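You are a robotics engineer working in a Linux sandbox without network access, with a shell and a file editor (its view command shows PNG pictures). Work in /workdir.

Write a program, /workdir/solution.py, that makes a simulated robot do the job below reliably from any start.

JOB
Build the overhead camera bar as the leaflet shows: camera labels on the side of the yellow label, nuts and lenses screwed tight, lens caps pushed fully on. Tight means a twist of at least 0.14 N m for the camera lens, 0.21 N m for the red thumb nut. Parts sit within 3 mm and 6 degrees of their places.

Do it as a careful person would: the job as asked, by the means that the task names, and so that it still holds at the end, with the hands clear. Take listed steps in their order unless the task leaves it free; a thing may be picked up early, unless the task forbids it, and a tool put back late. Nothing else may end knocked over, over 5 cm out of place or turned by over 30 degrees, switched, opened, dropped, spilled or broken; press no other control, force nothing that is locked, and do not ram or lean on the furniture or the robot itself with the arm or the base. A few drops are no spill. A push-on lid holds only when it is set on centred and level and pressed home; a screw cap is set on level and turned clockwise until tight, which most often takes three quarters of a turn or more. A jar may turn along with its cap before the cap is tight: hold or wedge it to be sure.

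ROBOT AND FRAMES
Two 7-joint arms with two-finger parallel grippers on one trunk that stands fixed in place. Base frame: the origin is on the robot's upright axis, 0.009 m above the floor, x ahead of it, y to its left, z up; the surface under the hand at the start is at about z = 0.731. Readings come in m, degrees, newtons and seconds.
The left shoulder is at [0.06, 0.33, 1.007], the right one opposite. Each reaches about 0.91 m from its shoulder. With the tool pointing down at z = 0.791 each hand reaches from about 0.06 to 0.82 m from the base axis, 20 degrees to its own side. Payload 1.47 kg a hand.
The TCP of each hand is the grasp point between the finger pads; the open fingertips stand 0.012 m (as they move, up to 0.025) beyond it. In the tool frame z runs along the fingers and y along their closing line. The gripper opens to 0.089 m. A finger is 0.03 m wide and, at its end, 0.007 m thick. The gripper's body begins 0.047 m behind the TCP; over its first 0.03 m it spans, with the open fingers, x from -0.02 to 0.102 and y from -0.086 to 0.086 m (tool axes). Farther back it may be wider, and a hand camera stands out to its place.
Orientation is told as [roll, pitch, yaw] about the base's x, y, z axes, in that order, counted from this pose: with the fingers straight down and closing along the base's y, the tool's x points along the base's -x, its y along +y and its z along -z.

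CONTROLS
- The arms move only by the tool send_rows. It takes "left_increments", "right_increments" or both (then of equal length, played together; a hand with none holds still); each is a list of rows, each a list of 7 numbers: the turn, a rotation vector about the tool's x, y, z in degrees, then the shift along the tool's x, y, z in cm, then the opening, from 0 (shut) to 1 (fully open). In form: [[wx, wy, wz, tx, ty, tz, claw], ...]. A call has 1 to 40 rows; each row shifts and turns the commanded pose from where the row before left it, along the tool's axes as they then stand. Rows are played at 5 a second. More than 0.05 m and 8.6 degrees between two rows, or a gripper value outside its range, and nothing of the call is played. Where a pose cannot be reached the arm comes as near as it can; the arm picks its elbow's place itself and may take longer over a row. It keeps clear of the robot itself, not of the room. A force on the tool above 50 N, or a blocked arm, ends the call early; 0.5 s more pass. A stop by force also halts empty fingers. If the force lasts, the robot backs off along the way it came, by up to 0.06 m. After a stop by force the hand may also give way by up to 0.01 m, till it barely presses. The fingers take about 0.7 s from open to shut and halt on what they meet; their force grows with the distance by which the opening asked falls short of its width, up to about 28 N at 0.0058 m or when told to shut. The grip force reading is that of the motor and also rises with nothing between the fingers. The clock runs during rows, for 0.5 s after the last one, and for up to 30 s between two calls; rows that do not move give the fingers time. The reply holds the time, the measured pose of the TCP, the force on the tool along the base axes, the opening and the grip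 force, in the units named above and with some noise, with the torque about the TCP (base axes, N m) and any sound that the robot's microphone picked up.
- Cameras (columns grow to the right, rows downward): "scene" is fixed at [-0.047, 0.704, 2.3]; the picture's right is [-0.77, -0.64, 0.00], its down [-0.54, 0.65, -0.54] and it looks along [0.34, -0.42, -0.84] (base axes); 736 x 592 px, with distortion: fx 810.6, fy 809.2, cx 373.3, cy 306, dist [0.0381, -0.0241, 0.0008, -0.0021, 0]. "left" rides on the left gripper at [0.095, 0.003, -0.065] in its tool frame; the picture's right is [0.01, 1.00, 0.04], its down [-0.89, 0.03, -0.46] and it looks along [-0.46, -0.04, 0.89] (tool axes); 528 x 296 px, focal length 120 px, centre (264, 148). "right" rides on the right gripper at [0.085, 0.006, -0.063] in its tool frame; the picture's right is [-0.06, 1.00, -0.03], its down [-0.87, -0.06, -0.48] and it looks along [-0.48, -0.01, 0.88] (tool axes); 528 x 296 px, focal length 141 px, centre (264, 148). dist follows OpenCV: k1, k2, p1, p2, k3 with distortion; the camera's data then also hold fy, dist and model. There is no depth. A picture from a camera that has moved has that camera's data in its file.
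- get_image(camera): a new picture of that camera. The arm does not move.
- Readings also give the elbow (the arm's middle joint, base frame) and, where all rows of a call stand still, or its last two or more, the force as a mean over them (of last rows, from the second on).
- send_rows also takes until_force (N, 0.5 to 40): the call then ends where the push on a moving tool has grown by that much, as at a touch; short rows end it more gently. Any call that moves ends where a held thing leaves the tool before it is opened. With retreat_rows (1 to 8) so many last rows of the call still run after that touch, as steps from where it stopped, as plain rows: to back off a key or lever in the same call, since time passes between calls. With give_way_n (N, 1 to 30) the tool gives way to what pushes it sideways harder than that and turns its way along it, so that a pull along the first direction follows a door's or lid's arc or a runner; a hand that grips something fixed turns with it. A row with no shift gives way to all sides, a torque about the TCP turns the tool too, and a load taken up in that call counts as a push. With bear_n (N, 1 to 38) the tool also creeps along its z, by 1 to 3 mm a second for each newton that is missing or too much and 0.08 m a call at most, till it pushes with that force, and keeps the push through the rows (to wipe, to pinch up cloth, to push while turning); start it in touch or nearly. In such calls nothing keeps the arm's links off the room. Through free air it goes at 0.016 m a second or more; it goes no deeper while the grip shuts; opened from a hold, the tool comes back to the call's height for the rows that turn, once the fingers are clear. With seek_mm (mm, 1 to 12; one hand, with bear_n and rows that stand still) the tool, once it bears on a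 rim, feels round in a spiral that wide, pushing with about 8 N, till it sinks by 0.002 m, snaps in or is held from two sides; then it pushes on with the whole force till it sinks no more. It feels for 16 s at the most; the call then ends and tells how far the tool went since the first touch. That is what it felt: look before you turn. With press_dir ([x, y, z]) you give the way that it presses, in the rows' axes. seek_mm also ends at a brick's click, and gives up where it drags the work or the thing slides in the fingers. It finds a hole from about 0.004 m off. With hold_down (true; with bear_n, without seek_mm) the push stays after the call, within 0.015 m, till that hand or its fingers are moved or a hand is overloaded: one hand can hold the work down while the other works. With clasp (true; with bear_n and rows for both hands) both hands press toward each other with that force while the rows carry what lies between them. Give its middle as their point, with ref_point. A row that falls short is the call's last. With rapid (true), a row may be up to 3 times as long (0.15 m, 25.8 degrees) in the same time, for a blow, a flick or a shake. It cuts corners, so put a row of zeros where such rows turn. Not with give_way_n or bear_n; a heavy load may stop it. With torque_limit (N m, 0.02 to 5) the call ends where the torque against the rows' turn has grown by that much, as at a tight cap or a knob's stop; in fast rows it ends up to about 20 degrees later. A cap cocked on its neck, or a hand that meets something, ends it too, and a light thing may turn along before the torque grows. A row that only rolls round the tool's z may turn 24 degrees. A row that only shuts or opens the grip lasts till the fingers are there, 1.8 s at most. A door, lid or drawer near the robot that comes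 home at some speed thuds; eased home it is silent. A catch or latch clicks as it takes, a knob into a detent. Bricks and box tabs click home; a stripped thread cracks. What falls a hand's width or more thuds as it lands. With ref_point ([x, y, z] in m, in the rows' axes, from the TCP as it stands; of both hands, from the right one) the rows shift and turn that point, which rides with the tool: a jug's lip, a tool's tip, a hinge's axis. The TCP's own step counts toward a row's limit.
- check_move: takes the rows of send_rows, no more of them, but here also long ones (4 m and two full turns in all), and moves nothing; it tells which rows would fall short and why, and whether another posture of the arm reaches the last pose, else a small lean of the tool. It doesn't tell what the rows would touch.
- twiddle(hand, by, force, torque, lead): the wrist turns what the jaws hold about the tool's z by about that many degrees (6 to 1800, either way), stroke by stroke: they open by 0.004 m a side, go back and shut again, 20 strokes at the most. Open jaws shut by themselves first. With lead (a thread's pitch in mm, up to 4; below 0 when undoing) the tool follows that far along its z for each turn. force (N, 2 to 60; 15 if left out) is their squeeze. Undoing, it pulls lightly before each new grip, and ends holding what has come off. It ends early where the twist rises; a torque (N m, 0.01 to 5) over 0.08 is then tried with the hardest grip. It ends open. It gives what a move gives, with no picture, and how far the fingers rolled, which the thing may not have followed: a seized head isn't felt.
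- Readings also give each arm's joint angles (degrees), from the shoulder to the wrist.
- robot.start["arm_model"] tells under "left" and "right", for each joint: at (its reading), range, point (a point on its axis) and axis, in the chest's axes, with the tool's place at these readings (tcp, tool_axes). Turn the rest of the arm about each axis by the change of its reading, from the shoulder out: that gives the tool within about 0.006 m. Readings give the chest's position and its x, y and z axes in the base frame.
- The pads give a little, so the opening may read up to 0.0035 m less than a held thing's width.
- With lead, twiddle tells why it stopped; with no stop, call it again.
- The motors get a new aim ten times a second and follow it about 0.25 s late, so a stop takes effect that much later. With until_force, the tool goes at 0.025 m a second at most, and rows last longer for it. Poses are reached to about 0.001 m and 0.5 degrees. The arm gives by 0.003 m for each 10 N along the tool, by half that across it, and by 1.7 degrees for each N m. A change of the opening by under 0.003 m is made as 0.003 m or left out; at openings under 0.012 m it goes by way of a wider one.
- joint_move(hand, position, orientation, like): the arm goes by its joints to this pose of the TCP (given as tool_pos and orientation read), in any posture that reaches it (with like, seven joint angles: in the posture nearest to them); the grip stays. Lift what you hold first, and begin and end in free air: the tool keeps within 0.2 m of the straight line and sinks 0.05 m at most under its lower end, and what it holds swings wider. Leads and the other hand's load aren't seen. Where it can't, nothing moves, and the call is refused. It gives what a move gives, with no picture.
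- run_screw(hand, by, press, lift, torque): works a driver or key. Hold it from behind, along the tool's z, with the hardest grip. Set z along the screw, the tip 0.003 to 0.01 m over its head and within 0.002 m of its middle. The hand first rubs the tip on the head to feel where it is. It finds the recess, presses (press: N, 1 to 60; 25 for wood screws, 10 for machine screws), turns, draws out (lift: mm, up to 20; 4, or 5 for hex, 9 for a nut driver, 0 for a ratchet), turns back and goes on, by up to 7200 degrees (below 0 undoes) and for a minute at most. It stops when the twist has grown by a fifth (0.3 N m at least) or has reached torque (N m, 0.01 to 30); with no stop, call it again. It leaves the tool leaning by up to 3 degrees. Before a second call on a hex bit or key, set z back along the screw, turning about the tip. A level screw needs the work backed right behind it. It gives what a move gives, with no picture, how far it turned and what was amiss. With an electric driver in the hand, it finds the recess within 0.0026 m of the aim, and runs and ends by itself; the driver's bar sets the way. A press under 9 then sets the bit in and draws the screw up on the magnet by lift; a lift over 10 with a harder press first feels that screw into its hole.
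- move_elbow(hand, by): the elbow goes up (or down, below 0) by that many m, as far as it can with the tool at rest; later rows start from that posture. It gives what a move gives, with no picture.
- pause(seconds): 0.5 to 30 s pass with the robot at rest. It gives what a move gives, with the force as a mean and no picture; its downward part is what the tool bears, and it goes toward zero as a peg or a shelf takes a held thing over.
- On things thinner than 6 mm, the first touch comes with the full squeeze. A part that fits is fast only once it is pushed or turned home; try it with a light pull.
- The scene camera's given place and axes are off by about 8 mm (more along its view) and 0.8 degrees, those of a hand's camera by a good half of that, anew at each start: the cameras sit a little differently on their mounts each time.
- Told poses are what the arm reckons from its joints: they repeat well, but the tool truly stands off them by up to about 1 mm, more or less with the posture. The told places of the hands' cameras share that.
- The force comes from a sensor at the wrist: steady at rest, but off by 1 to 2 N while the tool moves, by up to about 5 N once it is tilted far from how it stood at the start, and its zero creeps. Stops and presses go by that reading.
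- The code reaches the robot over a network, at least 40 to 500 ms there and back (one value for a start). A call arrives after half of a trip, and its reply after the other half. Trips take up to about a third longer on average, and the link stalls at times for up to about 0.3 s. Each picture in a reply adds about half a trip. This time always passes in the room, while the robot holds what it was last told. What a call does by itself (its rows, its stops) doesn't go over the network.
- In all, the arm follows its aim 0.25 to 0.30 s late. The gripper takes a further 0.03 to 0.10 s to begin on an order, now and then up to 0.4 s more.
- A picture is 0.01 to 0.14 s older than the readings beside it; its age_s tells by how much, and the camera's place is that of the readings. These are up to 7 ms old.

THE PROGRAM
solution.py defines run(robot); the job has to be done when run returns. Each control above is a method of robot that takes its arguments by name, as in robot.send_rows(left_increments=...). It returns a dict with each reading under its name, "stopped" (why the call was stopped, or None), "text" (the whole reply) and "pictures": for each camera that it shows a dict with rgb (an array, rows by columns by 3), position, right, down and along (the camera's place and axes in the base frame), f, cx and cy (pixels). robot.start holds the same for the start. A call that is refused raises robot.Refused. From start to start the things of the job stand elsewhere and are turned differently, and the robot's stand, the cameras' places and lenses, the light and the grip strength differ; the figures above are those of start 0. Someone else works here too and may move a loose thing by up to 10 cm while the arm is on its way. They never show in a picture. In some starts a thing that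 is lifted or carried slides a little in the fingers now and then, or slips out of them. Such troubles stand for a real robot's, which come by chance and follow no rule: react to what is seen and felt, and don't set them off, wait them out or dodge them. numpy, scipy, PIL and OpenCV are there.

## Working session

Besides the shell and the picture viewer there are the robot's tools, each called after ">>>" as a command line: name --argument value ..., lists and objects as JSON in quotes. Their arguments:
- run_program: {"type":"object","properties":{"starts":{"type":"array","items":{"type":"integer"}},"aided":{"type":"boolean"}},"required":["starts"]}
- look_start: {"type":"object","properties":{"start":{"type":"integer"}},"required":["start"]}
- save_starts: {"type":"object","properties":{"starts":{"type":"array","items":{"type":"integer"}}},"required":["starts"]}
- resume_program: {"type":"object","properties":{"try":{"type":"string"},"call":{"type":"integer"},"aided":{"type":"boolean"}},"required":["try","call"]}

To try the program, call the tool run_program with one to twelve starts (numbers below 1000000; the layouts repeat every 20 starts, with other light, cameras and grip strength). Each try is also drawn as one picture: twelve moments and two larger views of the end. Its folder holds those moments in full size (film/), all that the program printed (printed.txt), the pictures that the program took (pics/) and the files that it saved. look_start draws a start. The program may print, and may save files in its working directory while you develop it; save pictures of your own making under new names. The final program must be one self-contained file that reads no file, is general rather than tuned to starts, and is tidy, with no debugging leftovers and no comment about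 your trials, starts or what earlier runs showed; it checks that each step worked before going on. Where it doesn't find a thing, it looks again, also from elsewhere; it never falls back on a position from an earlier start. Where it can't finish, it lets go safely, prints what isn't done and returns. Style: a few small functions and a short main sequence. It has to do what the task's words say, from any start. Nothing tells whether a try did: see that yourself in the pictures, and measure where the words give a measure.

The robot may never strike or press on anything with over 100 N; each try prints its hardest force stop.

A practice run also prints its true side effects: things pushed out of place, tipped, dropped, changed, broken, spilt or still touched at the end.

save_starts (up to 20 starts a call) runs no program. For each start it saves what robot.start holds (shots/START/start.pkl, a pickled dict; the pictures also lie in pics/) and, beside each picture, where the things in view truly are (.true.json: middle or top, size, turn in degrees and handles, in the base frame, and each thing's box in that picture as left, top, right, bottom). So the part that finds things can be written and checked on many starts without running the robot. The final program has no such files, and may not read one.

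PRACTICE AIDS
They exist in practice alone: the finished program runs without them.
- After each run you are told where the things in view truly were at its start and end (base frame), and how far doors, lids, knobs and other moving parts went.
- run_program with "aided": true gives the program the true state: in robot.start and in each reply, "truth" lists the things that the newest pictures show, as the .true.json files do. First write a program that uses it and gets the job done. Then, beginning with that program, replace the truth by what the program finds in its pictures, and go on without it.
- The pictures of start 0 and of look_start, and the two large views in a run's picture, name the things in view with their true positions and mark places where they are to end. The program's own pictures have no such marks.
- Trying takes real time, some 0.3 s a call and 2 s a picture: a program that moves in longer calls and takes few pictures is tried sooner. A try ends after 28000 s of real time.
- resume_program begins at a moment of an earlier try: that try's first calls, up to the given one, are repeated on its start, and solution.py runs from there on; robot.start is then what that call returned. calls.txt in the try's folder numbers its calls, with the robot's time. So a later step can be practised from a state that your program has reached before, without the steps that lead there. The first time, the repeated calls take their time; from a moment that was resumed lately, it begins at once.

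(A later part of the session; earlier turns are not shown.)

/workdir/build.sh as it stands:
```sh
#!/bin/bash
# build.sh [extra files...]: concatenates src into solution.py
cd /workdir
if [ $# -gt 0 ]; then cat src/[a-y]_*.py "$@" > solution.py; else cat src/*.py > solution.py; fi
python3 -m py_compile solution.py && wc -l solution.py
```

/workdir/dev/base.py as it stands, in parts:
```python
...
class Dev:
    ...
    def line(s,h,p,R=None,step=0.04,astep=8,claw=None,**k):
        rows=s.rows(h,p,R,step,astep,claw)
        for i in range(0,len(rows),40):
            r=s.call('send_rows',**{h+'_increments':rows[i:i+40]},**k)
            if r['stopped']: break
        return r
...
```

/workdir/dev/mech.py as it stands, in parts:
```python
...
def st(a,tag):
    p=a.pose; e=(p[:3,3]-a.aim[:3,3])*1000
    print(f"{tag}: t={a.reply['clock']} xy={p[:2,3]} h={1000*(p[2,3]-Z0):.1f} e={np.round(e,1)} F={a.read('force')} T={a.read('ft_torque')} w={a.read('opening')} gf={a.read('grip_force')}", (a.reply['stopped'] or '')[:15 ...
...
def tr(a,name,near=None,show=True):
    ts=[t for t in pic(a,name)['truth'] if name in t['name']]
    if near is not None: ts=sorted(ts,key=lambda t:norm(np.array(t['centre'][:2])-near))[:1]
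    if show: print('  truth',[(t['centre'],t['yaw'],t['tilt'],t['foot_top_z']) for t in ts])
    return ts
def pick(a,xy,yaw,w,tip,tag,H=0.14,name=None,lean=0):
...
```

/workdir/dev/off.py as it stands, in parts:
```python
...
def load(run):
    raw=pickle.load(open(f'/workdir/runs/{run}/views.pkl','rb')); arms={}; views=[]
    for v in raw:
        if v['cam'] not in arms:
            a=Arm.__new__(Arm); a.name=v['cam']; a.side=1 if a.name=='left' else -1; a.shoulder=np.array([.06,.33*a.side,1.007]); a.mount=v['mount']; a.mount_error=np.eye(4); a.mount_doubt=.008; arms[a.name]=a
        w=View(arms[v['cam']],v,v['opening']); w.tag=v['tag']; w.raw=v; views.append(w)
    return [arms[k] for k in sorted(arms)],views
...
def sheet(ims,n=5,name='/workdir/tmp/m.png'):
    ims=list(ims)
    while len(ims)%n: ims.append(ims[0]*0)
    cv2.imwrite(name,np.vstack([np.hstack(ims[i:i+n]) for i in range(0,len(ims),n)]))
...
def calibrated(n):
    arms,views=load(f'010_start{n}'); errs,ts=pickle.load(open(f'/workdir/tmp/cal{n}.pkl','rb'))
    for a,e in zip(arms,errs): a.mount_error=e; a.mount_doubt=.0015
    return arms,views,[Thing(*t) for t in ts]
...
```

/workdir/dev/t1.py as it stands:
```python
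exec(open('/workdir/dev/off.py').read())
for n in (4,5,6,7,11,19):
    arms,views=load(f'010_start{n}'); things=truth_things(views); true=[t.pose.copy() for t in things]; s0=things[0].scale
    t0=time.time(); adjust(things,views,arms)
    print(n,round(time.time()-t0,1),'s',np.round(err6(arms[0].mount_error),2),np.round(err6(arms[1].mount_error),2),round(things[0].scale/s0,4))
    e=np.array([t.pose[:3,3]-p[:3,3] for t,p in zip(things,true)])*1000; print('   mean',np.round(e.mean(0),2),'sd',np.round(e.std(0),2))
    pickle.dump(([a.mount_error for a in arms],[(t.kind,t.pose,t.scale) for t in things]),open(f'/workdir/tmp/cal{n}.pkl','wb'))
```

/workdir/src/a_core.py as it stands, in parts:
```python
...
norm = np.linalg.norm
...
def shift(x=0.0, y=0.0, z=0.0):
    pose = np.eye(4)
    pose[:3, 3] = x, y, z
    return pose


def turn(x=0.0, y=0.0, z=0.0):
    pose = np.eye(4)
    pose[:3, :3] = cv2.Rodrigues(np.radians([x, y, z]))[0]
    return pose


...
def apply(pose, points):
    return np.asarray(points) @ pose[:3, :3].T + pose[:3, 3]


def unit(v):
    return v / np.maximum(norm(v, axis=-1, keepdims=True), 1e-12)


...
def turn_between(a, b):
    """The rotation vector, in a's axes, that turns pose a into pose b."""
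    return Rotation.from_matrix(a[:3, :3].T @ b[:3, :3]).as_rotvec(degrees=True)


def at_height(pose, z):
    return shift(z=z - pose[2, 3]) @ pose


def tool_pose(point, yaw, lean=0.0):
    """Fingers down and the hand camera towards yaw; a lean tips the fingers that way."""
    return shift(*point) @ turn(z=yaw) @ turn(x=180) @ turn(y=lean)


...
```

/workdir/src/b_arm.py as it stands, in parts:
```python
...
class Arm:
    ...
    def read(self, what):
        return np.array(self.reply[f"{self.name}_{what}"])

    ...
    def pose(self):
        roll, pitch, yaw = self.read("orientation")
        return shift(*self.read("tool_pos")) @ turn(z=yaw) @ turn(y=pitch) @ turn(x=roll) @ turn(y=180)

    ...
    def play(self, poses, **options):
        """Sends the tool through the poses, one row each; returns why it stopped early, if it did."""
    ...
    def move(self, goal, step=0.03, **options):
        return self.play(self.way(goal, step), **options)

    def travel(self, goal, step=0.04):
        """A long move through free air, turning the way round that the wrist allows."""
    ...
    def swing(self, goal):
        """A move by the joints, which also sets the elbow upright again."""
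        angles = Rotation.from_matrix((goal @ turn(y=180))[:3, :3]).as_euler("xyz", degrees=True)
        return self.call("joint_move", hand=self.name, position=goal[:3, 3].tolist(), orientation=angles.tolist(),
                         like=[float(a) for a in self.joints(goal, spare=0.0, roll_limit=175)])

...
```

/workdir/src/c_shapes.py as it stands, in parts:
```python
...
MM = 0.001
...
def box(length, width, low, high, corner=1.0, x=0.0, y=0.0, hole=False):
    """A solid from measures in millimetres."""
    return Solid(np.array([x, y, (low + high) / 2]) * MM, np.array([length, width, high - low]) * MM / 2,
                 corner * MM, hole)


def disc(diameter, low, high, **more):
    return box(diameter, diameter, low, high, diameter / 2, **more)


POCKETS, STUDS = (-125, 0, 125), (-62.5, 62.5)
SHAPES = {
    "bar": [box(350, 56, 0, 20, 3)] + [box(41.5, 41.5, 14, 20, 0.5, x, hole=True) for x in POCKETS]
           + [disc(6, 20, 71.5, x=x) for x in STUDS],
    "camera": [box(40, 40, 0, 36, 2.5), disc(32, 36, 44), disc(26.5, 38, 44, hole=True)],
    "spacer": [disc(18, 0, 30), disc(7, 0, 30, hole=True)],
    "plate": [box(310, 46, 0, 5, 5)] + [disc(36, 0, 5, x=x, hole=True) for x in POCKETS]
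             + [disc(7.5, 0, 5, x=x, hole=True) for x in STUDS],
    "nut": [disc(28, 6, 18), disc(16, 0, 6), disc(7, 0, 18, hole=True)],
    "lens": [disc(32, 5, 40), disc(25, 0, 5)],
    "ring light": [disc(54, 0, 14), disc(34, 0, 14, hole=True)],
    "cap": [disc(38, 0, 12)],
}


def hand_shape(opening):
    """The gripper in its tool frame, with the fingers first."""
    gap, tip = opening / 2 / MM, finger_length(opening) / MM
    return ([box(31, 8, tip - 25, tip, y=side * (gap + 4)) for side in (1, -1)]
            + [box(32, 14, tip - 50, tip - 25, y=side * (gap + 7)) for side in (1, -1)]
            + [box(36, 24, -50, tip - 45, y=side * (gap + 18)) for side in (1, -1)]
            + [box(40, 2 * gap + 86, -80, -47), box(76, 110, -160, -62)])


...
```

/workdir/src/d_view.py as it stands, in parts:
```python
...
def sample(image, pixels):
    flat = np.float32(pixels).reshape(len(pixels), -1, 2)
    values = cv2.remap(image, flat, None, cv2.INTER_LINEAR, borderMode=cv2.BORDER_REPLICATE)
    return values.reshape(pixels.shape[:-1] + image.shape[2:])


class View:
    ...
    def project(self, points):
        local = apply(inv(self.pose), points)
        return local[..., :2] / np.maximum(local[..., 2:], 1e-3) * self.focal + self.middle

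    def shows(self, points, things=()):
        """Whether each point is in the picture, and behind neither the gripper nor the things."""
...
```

```bash
cd /workdir
python3 - <<'E'
import re
s=open('src/c_shapes.py').read()
a=s.index('SHAPES = {'); b=s.index('def hand_shape')
s=s[:a]+'''SHAPES = {
    "bar": [box(350, 56, 0, 20, 3)] + [box(42.5, 42.5, 14, 20, 0.5, x, hole=True) for x in POCKETS]
           + [disc(6, 20, 71.5, x=x) for x in STUDS],
    "camera": [box(40, 40, 0, 36, 2.5), disc(32, 36, 44), disc(27.5, 38, 44, hole=True)],
    "spacer": [disc(17.6, 0, 30), disc(7, 0, 30, hole=True)],
    "plate": [box(310, 46, 0, 5, 5)] + [disc(34, 0, 5, x=x, hole=True) for x in POCKETS]
             + [disc(7, 0, 5, x=x, hole=True) for x in STUDS],
    "nut": [disc(27, 6, 17), disc(16, 0, 6), disc(7, 0, 17, hole=True)],
    "lens": [disc(32, 4, 38), disc(30.5, 38, 40), disc(25.4, 0, 4)],
    "ring light": [disc(54, 0, 14), disc(33.2, 0, 14, hole=True)],
    "cap": [disc(38, 0, 12)],
}


'''+s[b:]
open('src/c_shapes.py','w').write(s)
E
python3 dev/t1.py; cat > dev/t4.py <<'E'
exec(open('/workdir/dev/off.py').read())
sets=[calibrated(n)[1:] for n in (4,5,6,7,11,19)]
def white(v,z0):
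    g=np.mgrid[.38:.78:.01,-.55:.45:.01].reshape(2,-1).T; p=np.c_[g,g[:,0]*0+z0]; p=p[v.shows(p)&(norm(p[:,:2]-v.pose[:2,3],axis=1)<.25)]
    return np.percentile(sample(v.rgb,v.project(p)),65,axis=0) if len(p)>30 else None
def tex(kind,o,u,w,n,su,sw,k=5,world=False):
    a,b=np.meshgrid(np.arange(-su,su,1/k),np.arange(sw,-sw,-1/k)); P=(np.array(o)+a[...,None]*u+b[...,None]*w)*MM
    acc=0;ws=1e-9
    for views,things in sets:
        z0=[t for t in things if t.kind=='bar'][0].pose[2,3]
        for v in views:
            if not hasattr(v,'wh'): v.wh=white(v,z0)
            if v.wh is None: continue
            for t in things:
                if t.kind!=kind: continue
                c=apply(t.frame,np.array(o)*MM); d=v.pose[:3,3]-c; cs=unit(d)@(t.pose[:3,:3]@n)
                if cs<.45 or norm(d)>.3 or not v.shows(c[None],things)[0]: continue
                wt=(cs/norm(d))**4; acc=acc+wt*sample(np.float32(v.raw['rgb']),v.project(apply(t.frame,P)))/v.wh; ws+=wt
    im=np.clip(acc/ws*200,0,255).astype(np.uint8)[:,:,::-1].copy()
    for m in range(-200,200,10):
        cv2.line(im,(int((su+m)*k),0),(int((su+m)*k),6+6*(m==0)),(0,0,255)); cv2.line(im,(0,int((sw+m)*k)),(6+6*(m==0),int((sw+m)*k)),(0,0,255))
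    return im
r1=[tex('camera',[0,-20,18],X,Z,-Y,30,30),tex('camera',[20,0,18],Y,Z,X,30,30),tex('camera',[0,20,18],-X,Z,Y,30,30),tex('camera',[-20,0,18],-Y,Z,-X,30,30),tex('camera',[0,0,44],X,Y,Z,30,30)]
r2=[tex('lens',[16,0,20],Z,-Y,X,30,30),tex('lens',[0,0,0],Y,X,-Z,30,30),tex('lens',[0,0,40],Y,X,Z,30,30),tex('ring light',[0,0,14],X,Y,Z,30,30),tex('spacer',[0,0,30],X,Y,Z,30,30)]
r3=[tex('bar',[0,-28,10],X,Z,-Y,75,20),tex('bar',[0,28,10],-X,Z,Y,75,20)]
r4=[tex('bar',[110,0,20],X,Y,Z,75,35),tex('plate',[110,0,5],X,Y,Z,75,35)]
cv2.imwrite('/workdir/tmp/m.png',np.vstack([np.hstack(r) for r in (r1,r2,r3,r4)]))
E
python3 dev/t4.py
```

```text
4 6.8 s [-2.83  1.21 -1.07  0.14 -0.24  0.28] [-1.43  4.09 -1.64  0.01  0.5   0.59] 0.9941
   mean [-0.35  0.65 -0.45] sd [0.52 0.67 0.  ]
5 6.7 s [-2.43  0.09 -3.52  0.34 -0.04  0.22] [-4.5  -3.93 -5.    0.08 -0.15 -0.09] 0.9993
   mean [ 0.04 -0.32 -0.94] sd [0.68 0.58 0.  ]
6 7.0 s [ 0.65  4.34  1.14 -0.32  0.13 -0.21] [ 1.27 -2.46  3.57 -0.27 -0.08  0.29] 0.9963
   mean [-0.05 -0.2  -0.62] sd [0.47 0.76 0.  ]
7 6.7 s [-2.04  5.01  0.97  0.15 -0.11  0.16] [-2.95  3.41  0.82  0.43  0.17  0.11] 0.9936
   mean [-0.15  0.13 -1.11] sd [0.48 0.41 0.  ]
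11 6.4 s [-1.66 -2.01 -3.31 -0.14 -0.23  0.27] [-1.53  6.95  0.94 -0.   -0.11  0.27] 0.9951
   mean [ 0.03  0.28 -0.52] sd [0.54 0.34 0.  ]
19 7.2 s [ 1.48  1.56 -5.33 -0.48  0.19 -0.01] [-2.17  3.48  0.85 -0.02 -0.17 -0.19] 0.9913
   mean [-1.55  1.03 -0.5 ] sd [1.   0.77 0.  ]
```

View /workdir/tmp/m.png

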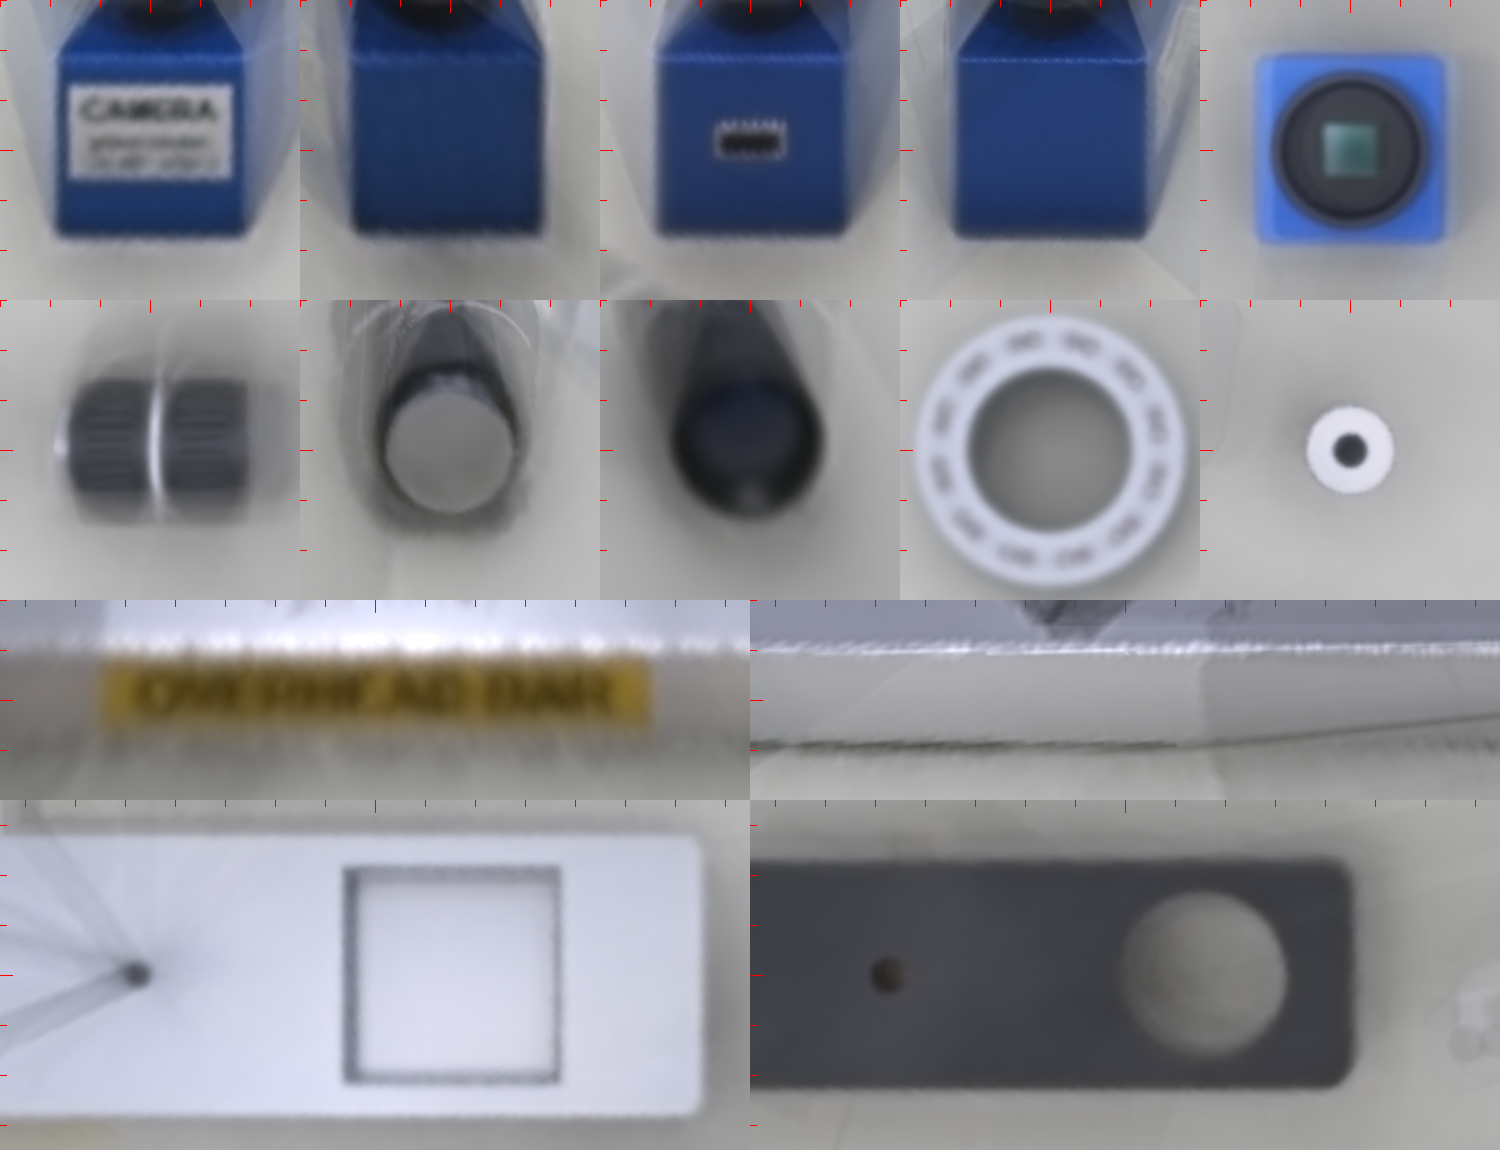

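```bash
cd /workdir && cat > dev/t5.py <<'E'
exec(open('/workdir/dev/off.py').read())
ims=[]
for n in (4,5,6,7,11,19):
    arms,views,things=calibrated(n); z0=[t for t in things if t.kind=='bar'][0].pose[2,3]
    gx,gy=np.mgrid[1.1:.2:-.002,.75:-.85:-.002]; P=np.stack([gx,gy,gx*0+z0],-1); acc=0; ws=1e-12
    for v in views:
        d=v.pose[:3,3]-P; w=v.shows(P)*(d[...,2]/norm(d,axis=-1))**10
        acc=acc+w[...,None]*sample(v.rgb,v.project(P)); ws=ws+w
    im=(acc/ws[...,None]).astype(np.uint8)[:,:,::-1].copy()
    for x in np.arange(.3,1.1,.1):
        for y in np.arange(-.8,.75,.1): cv2.circle(im,(int(round((.75-y)/.002)),int(round((1.1-x)/.002))),1+2*int(abs(y)<.01),(255,0,255),-1)
    cv2.putText(im,str(n),(5,20),0,.7,(0,0,255),2); ims.append(im)
sheet(ims,2)
E
python3 dev/t5.py; grep -l -i "leaflet\|card\|sheet\|stand" shots/*/pics/*.true.json | head -3; python3 - <<'E'
import pickle,glob
names={}
for f in glob.glob('/workdir/runs/*/views.pkl'):
    for v in pickle.load(open(f,'rb')):
        for t in v.get('truth') or []: names.setdefault(t['name'],(f,t))
for k,v in names.items(): print(k,v[0][14:26],v[1]['size'])
E
```

```text
camera bar 010_start5/v [0.329, 0.053, 0.067]
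clamp plate 010_start5/v [0.291, 0.043, 0.005]
blue camera 010_start5/v [0.038, 0.038, 0.041]
ring light 010_start5/v [0.051, 0.051, 0.013]
orange lens cap 010_start5/v [0.036, 0.036, 0.011]
bar spacer 010_start5/v [0.017, 0.017, 0.028]
camera lens 010_start5/v [0.03, 0.03, 0.038]
red thumb nut 009_start13/ [0.027, 0.027, 0.017]
plate rest 011_start21/ [0.138, 0.03, 0.011]
```

View /workdir/tmp/m.png

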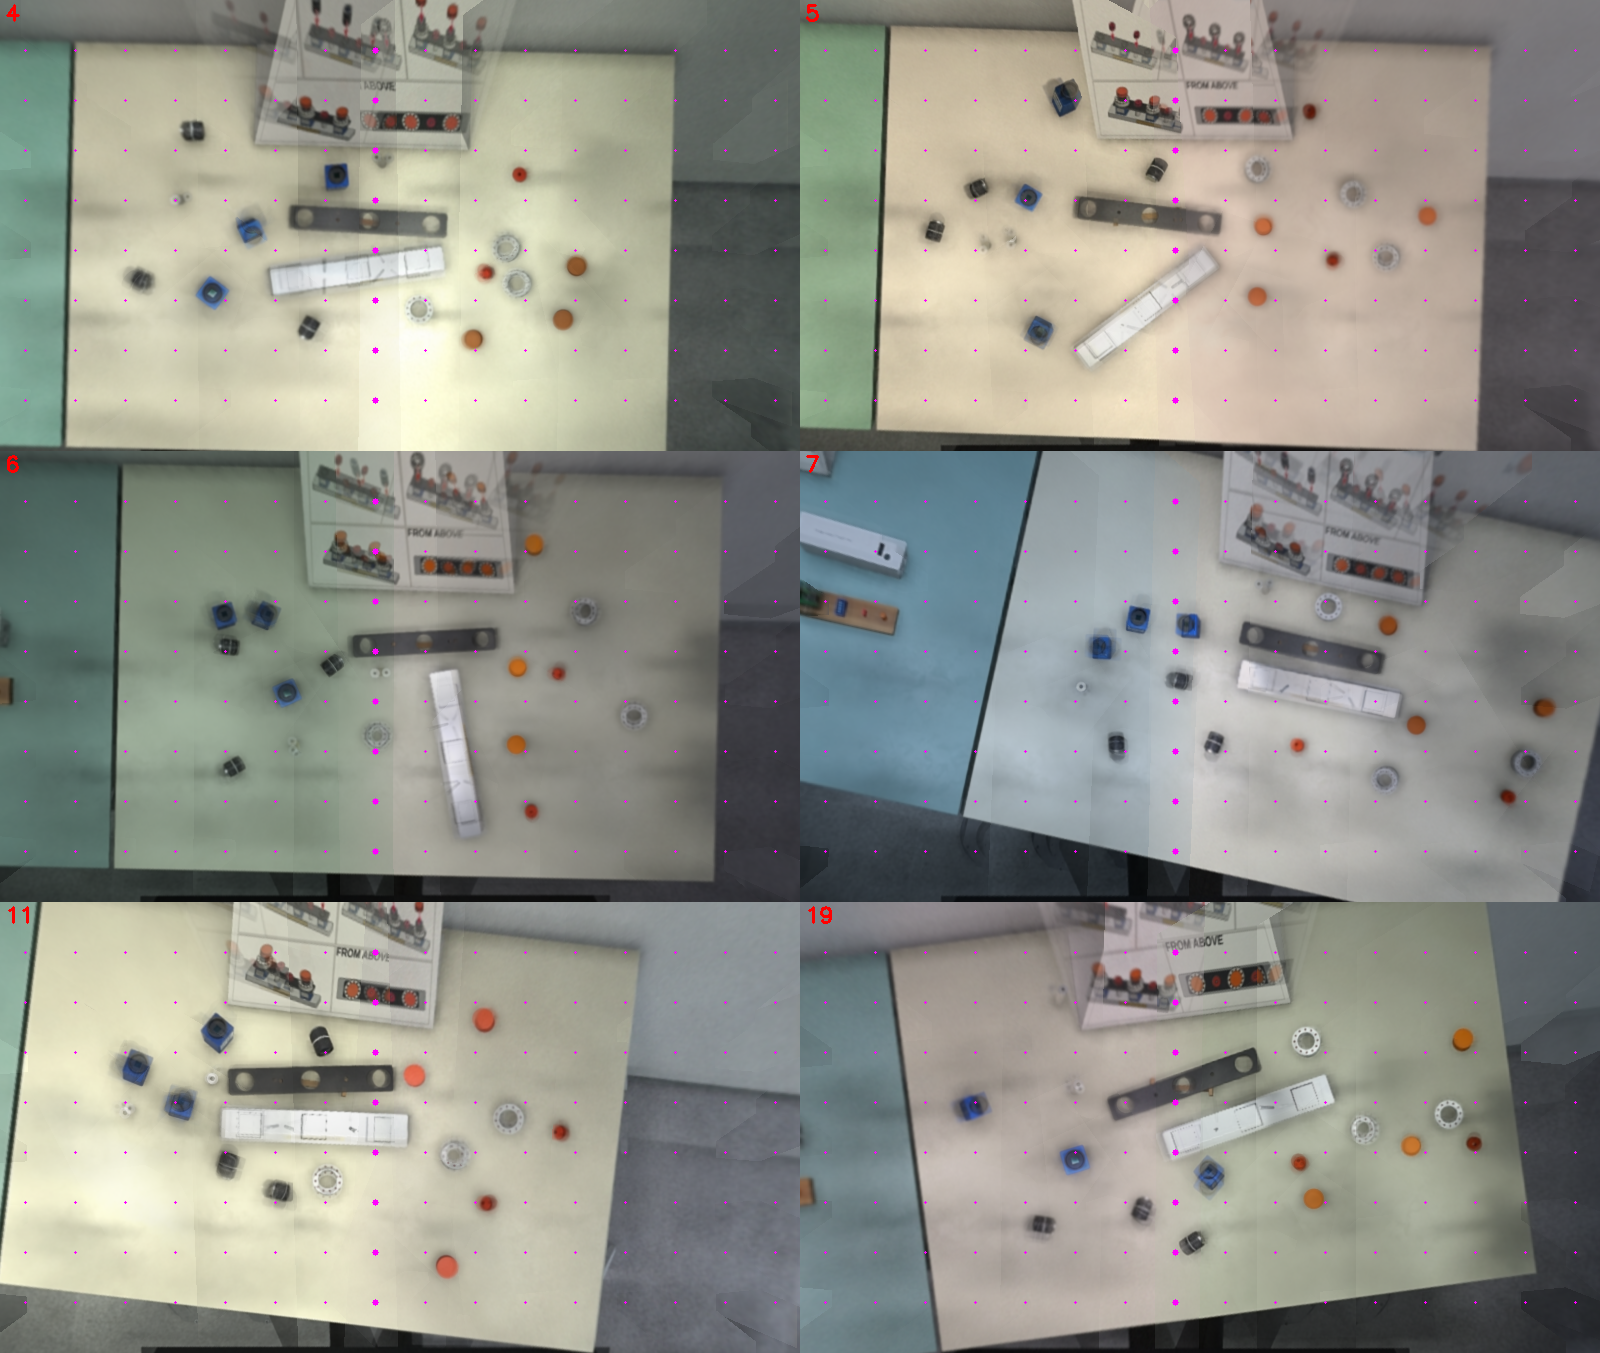

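```bash
cd /workdir && cat > dev/e12.py <<'E'
def run(robot):
    L,R=Arm(robot,'left'),Arm(robot,'right')
    R.swing(tool_pose([0.3,-0.62,1.05],-50))
    rng=np.random.default_rng(1); res={}
    L.swing(tool_pose([.5,.1,.88],0))
    def err(g): return np.r_[(L.pose[:3,3]-g[:3,3])*1000,g[:3,:3]@turn_between(g,L.pose)]
    def spiral(g,r,n,per): return [shift(*(r*(1-k/n)*np.array([np.cos(2*np.pi*k/per),np.sin(2*np.pi*k/per),0])))@g for k in range(1,n+1)]
    def desc(g,tag):
        res.setdefault(tag,[]).append(err(g))
        L.move(shift(z=-.004)@L.aim,.0007); res.setdefault(tag+'+4',[]).append(err(shift(z=-.004)@g))
    for i in range(8):
        g=tool_pose([rng.uniform(.45,.66),rng.uniform(-.05,.25),.86],rng.uniform(-100,60))
        for tag in ('none','sp3','sp2','loop'):
            L.travel(shift(*rng.uniform(-.04,.02,2),.03)@g); L.move(shift(z=.03)@g); L.move(g,.01)
            if tag=='sp3': L.play(spiral(g,.003,24,6))
            if tag=='sp2': L.play(spiral(g,.002,16,4))
            if tag=='loop':
                for k in range(10):
                    e=(L.pose[:3,3]-g[:3,3])*[1,1,0]
                    if norm(e)<.00025: break
                    L.move(shift(*-e*.5)@L.aim)
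                res.setdefault('n',[]).append(np.ones(6)*k)
            desc(g,tag)
    for k,v in res.items():
        v=np.array(v); print(k,np.round(np.sqrt((v**2).mean(0)),2),np.round(norm(v[:,:2],axis=1),1))
E
./build.sh dev/e12.py; python3 dev/mock.py 21 2>&1 | grep -a -E "MOCK|Error|ok"
```

```text
479 solution.py
21 ok 146 263
```

>>> run_program --starts '[21]'

```text
start 21: the program ran to its end; ended at 296 s after 190 calls; force stops 0; side effects: none; picture: runs/019_start21/film.png
truly, at the start (base frame, m): camera bar middle [0.463, 0.063, 0.779], turned 90.0 degrees; clamp plate middle [0.729, 0.068, 0.758], turned 94.0 degrees; blue camera middle [0.44, 0.324, 0.766], turned 168.0 degrees; ring light middle [0.648, 0.073, 0.751], turned 110.0 degrees; orange lens cap middle [0.758, -0.179, 0.75], turned 61.0 degrees; blue camera middle [0.507, 0.277, 0.766], turned -117.0 degrees; ring light middle [0.774, 0.131, 0.751], turned 94.0 degrees; orange lens cap middle [0.55, -0.268, 0.75], turned -147.0 degrees; blue camera middle [0.606, 0.134, 0.766], turned 108.0 degrees; ring light middle [0.602, -0.457, 0.751], turned -33.0 degrees; orange lens cap middle [0.654, -0.03, 0.75], turned -118.0 degrees; bar spacer middle [0.654, 0.297, 0.759], turned -53.0 degrees; bar spacer middle [0.583, 0.187, 0.759], turned -65.0 degrees; camera lens middle [0.588, 0.342, 0.76], turned 108.0 degrees; camera lens middle [0.67, 0.408, 0.76], turned -50.0 degrees; camera lens middle [0.547, 0.401, 0.76], turned -14.0 degrees
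truly, at the end (base frame, m): camera bar middle [0.463, 0.063, 0.779], turned 90.0 degrees; clamp plate middle [0.729, 0.068, 0.758], turned 94.0 degrees; blue camera middle [0.44, 0.324, 0.766], turned 168.0 degrees; ring light middle [0.648, 0.073, 0.751], turned 110.0 degrees; orange lens cap middle [0.758, -0.179, 0.75], turned 61.0 degrees; blue camera middle [0.507, 0.277, 0.766], turned -117.0 degrees; ring light middle [0.774, 0.131, 0.751], turned 94.0 degrees; orange lens cap middle [0.55, -0.268, 0.75], turned -147.0 degrees; blue camera middle [0.606, 0.134, 0.766], turned 108.0 degrees; ring light middle [0.602, -0.457, 0.751], turned -33.0 degrees; orange lens cap middle [0.654, -0.03, 0.75], turned -118.0 degrees; bar spacer middle [0.654, 0.297, 0.759], turned -53.0 degrees; bar spacer middle [0.583, 0.187, 0.759], turned -65.0 degrees; camera lens middle [0.588, 0.342, 0.76], turned 108.0 degrees; camera lens middle [0.67, 0.408, 0.76], turned -50.0 degrees; camera lens middle [0.547, 0.401, 0.76], turned -14.0 degrees
none [0.58 0.34 1.61 0.2  0.12 0.22] [0.7 0.7 0.6 0.6 0.5 0.7 0.9 0.5]
none+4 [0.52 0.39 1.59 0.22 0.11 0.19] [0.5 0.5 0.6 0.8 0.5 0.7 0.6 0.9]
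sp3 [0.25 0.39 1.42 0.18 0.15 0.17] [0.4 0.2 0.4 0.4 0.7 0.1 0.6 0.5]
sp3+4 [0.47 0.35 1.63 0.2  0.13 0.17] [0.4 0.4 0.7 0.3 0.6 0.5 1.  0.7]
sp2 [0.41 0.53 1.52 0.18 0.15 0.17] [0.4 0.7 0.6 1.2 0.4 0.3 0.4 0.8]
sp2+4 [0.55 0.45 1.62 0.2  0.13 0.17] [0.5 0.8 0.5 0.9 0.4 0.8 0.6 0.9]
n [6.38 6.38 6.38 6.38 6.38 6.38] [ 0.  12.7 12.7  1.4  0.  12.7 12.7  1.4]
loop [0.27 0.42 1.49 0.16 0.2  0.17] [0.2 0.6 0.7 0.2 0.1 0.9 0.5 0.2]
loop+4 [0.36 0.31 1.66 0.18 0.18 0.16] [0.5 0.6 0.5 0.4 0.1 0.8 0.4 0.2]
```

```bash
cd /workdir && cat > dev/e13.py <<'E'
S=0.96; Z0=0.7445; BAR=np.array([0.4633,0.0622]); U=np.array([0,1.])
def run(robot):
    L,R=Arm(robot,'left'),Arm(robot,'right')
    def wig(r,pre):
        g=shift(z=-pre)@L.aim; n=18
        L.play([shift(*(r*np.sin(np.pi*k/n)*np.array([np.cos(np.pi*k/3),np.sin(np.pi*k/3),0])))@g for k in range(n+1)])
    def trial(top,bottom,off):
        xy=BAR+U*.125*S+np.array(off)/1000
        L.move(at_height(L.aim,Z0+top),.01); L.move(tool_pose([*xy,Z0+top],0)); out=[np.round((L.pose[:2,3]-BAR-U*.125*S)*1000,1)]; t0=L.reply['clock']
        for k in range(5):
            L.move(at_height(L.aim,Z0+bottom),.0006,until_force=2); out.append('d%.1f'%(1000*(L.pose[2,3]-Z0)))
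            if not L.reply['stopped']: break
            if k==0 and off[0]==1: print(L.reply['stopped'])
            wig(.0015+.0005*k,.0013); out.append('w%.1f %s'%(1000*(L.pose[2,3]-Z0),L.read('force')))
        t=tr(L,'ring light',xy,False)[0]; b=tr(L,'camera lens',xy,False)[0]
        print(off,*out,round(L.reply['clock']-t0),t['tilt'],b['centre'][:2],L.read('force'))
    pick(L,np.array([.648,.073]),0,.054*S,.003,'ring light')
    L.travel(tool_pose([*(BAR+U*.125*S),Z0+.14],0))
    for off in ((0,0),(1,0),(-1,0),(0,1.3),(0,-1.3),(1.5,1),(-1.5,-1),(0,0)): trial(.119,.107,off)
    L.move(at_height(L.aim,Z0+.07),.002,until_force=4); st(L,'down')
E
./build.sh dev/mech.py dev/e13.py
```

```text
512 solution.py
```

>>> resume_program --try "016_start21" --call 223 --aided true

```text
start 21: the program ran to its end; ended at 669 s after 78 calls; force stops 0; side effects: rig ring0 is still touched; picture: runs/020_start21/film.png
truly, at the start (base frame, m): camera bar middle [0.463, 0.063, 0.779], turned 90.0 degrees; clamp plate middle [0.729, 0.068, 0.758], turned 94.0 degrees; blue camera middle [0.44, 0.324, 0.766], turned 168.0 degrees; ring light middle [0.648, 0.073, 0.751], turned 110.0 degrees; orange lens cap middle [0.758, -0.179, 0.75], turned 61.0 degrees; blue camera middle [0.507, 0.277, 0.766], turned -117.0 degrees; ring light middle [0.774, 0.131, 0.751], turned 94.0 degrees; orange lens cap middle [0.55, -0.268, 0.75], turned -147.0 degrees; blue camera middle [0.606, 0.134, 0.766], turned 108.0 degrees; ring light middle [0.602, -0.457, 0.751], turned -33.0 degrees; orange lens cap middle [0.654, -0.03, 0.75], turned -118.0 degrees; bar spacer middle [0.654, 0.297, 0.759], turned -53.0 degrees; bar spacer middle [0.583, 0.187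, 0.759], turned -65.0 degrees; camera lens middle [0.588, 0.342, 0.76], turned 108.0 degrees; camera lens middle [0.67, 0.408, 0.76], turned -50.0 degrees; camera lens middle [0.547, 0.401, 0.76], turned -14.0 degrees
truly, at the end (base frame, m): camera bar middle [0.463, 0.062, 0.779], turned 90.0 degrees; clamp plate middle [0.463, 0.062, 0.795], turned 90.0 degrees; blue camera middle [0.463, -0.058, 0.779], turned 90.0 degrees; ring light middle [0.464, 0.181, 0.805], turned 110.0 degrees; orange lens cap middle [0.758, -0.179, 0.75], turned 61.0 degrees; blue camera middle [0.463, 0.063, 0.779], turned 90.0 degrees; ring light middle [0.774, 0.131, 0.751], turned 94.0 degrees; orange lens cap middle [0.55, -0.268, 0.75], turned -147.0 degrees; blue camera middle [0.464, 0.182, 0.779], turned 90.0 degrees; ring light middle [0.602, -0.457, 0.751], turned -33.0 degrees; orange lens cap middle [0.654, -0.03, 0.75], turned -118.0 degrees; camera lens middle [0.464, 0.182, 0.816], turned -21.0 degrees; camera lens middle [0.547, 0.401, 0.76], turned -14.0 degrees; red thumb nut middle [0.709, -0.257, 0.753], turned -132.0 degrees; red thumb nut middle [0.463, 0.002, 0.806], turned 147.0 degrees; plate rest middle [0.724, 0.063, 0.75], turned -81.0 degrees
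ring light grip: t=536.8 xy=[0.6475 0.0725] h=24.9 e=[-0.5 -0.5 -0.7] F=[-0.4 -0.1  0. ] T=[ 0.   -0.08 -0.01] w=0.0515 gf=27.8  
ring light up: t=539.4 xy=[0.6474 0.0726] h=138.8 e=[-0.6 -0.4 -1.2] F=[-0.5 -0.2 -0.1] T=[ 0.01 -0.08 -0.02] w=0.0515 gf=27.8  
(0, 0) [-0.2 -0.4] d113.2 w111.8 [-0.5  0.3 -0.3] d107.3 10 0 [0.464, 0.182] [-0.5 -0.1 -0.4]
stopped in row 11 (left hand): the force on the tool changed by as much as was asked; the commanded pose now lies on the row's line, as far along as the tool got
(1, 0) [ 1.1 -0.1] d113.9 w112.6 [-0.8  0.5  0. ] d111.3 w110.3 [-1.9  1.   0. ] d107.5 15 1 [0.464, 0.182] [-0.7  0.3 -0.1]
(-1, 0) [-0.9  0.1] d106.2 5 0 [0.464, 0.182] [-0.2 -0.1 -0.1]
(0, 1.3) [0.1 1.3] d113.7 w112.5 [-1.  -0.6 -0.2] d107.2 10 0 [0.464, 0.183] [-0.3  0.  -0.4]
(0, -1.3) [ 0.4 -1.4] d114.3 w113.6 [-0.7  1.1  2.1] d113.5 w111.7 [-2.3  1.8  0.6] d108.1 w107.0 [-2.3  1.9  0.4] d106.9 21 1 [0.464, 0.182] [-2.2  1.9  0.3]
(1.5, 1) [2.  0.6] d113.7 w112.5 [-3.2  0.3  0.7] d110.3 w109.2 [-3.1 -0.4  0.1] d107.4 w105.9 [-3.1  0.4  0.7] d106.6 w105.4 [-3.2  0.3  0.1] d106.3 27 1 [0.464, 0.182] [-3.3  0.4 -0.7]
(-1.5, -1) [-1.3 -1. ] d113.5 w112.8 [0.9 2.1 0.4] d106.6 10 1 [0.463, 0.182] [0.  0.4 0.1]
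(0, 0) [ 0.3 -0.6] d112.9 w111.4 [-0.5  0.  -0.4] d107.0 10 1 [0.464, 0.182] [-0.5 -0.1  0. ]
down: t=669.3 xy=[0.4633 0.1818] h=77.8 e=[0. 0. 0.] F=[-0.5  0.2 -0.1] T=[-0.05 -0.09  0.01] w=0.0515 gf=27.7 stopped in row 18 (left hand): the force on the tool changed by as much as was asked; the commanded pose now lies on the row's line, as far along as t
```

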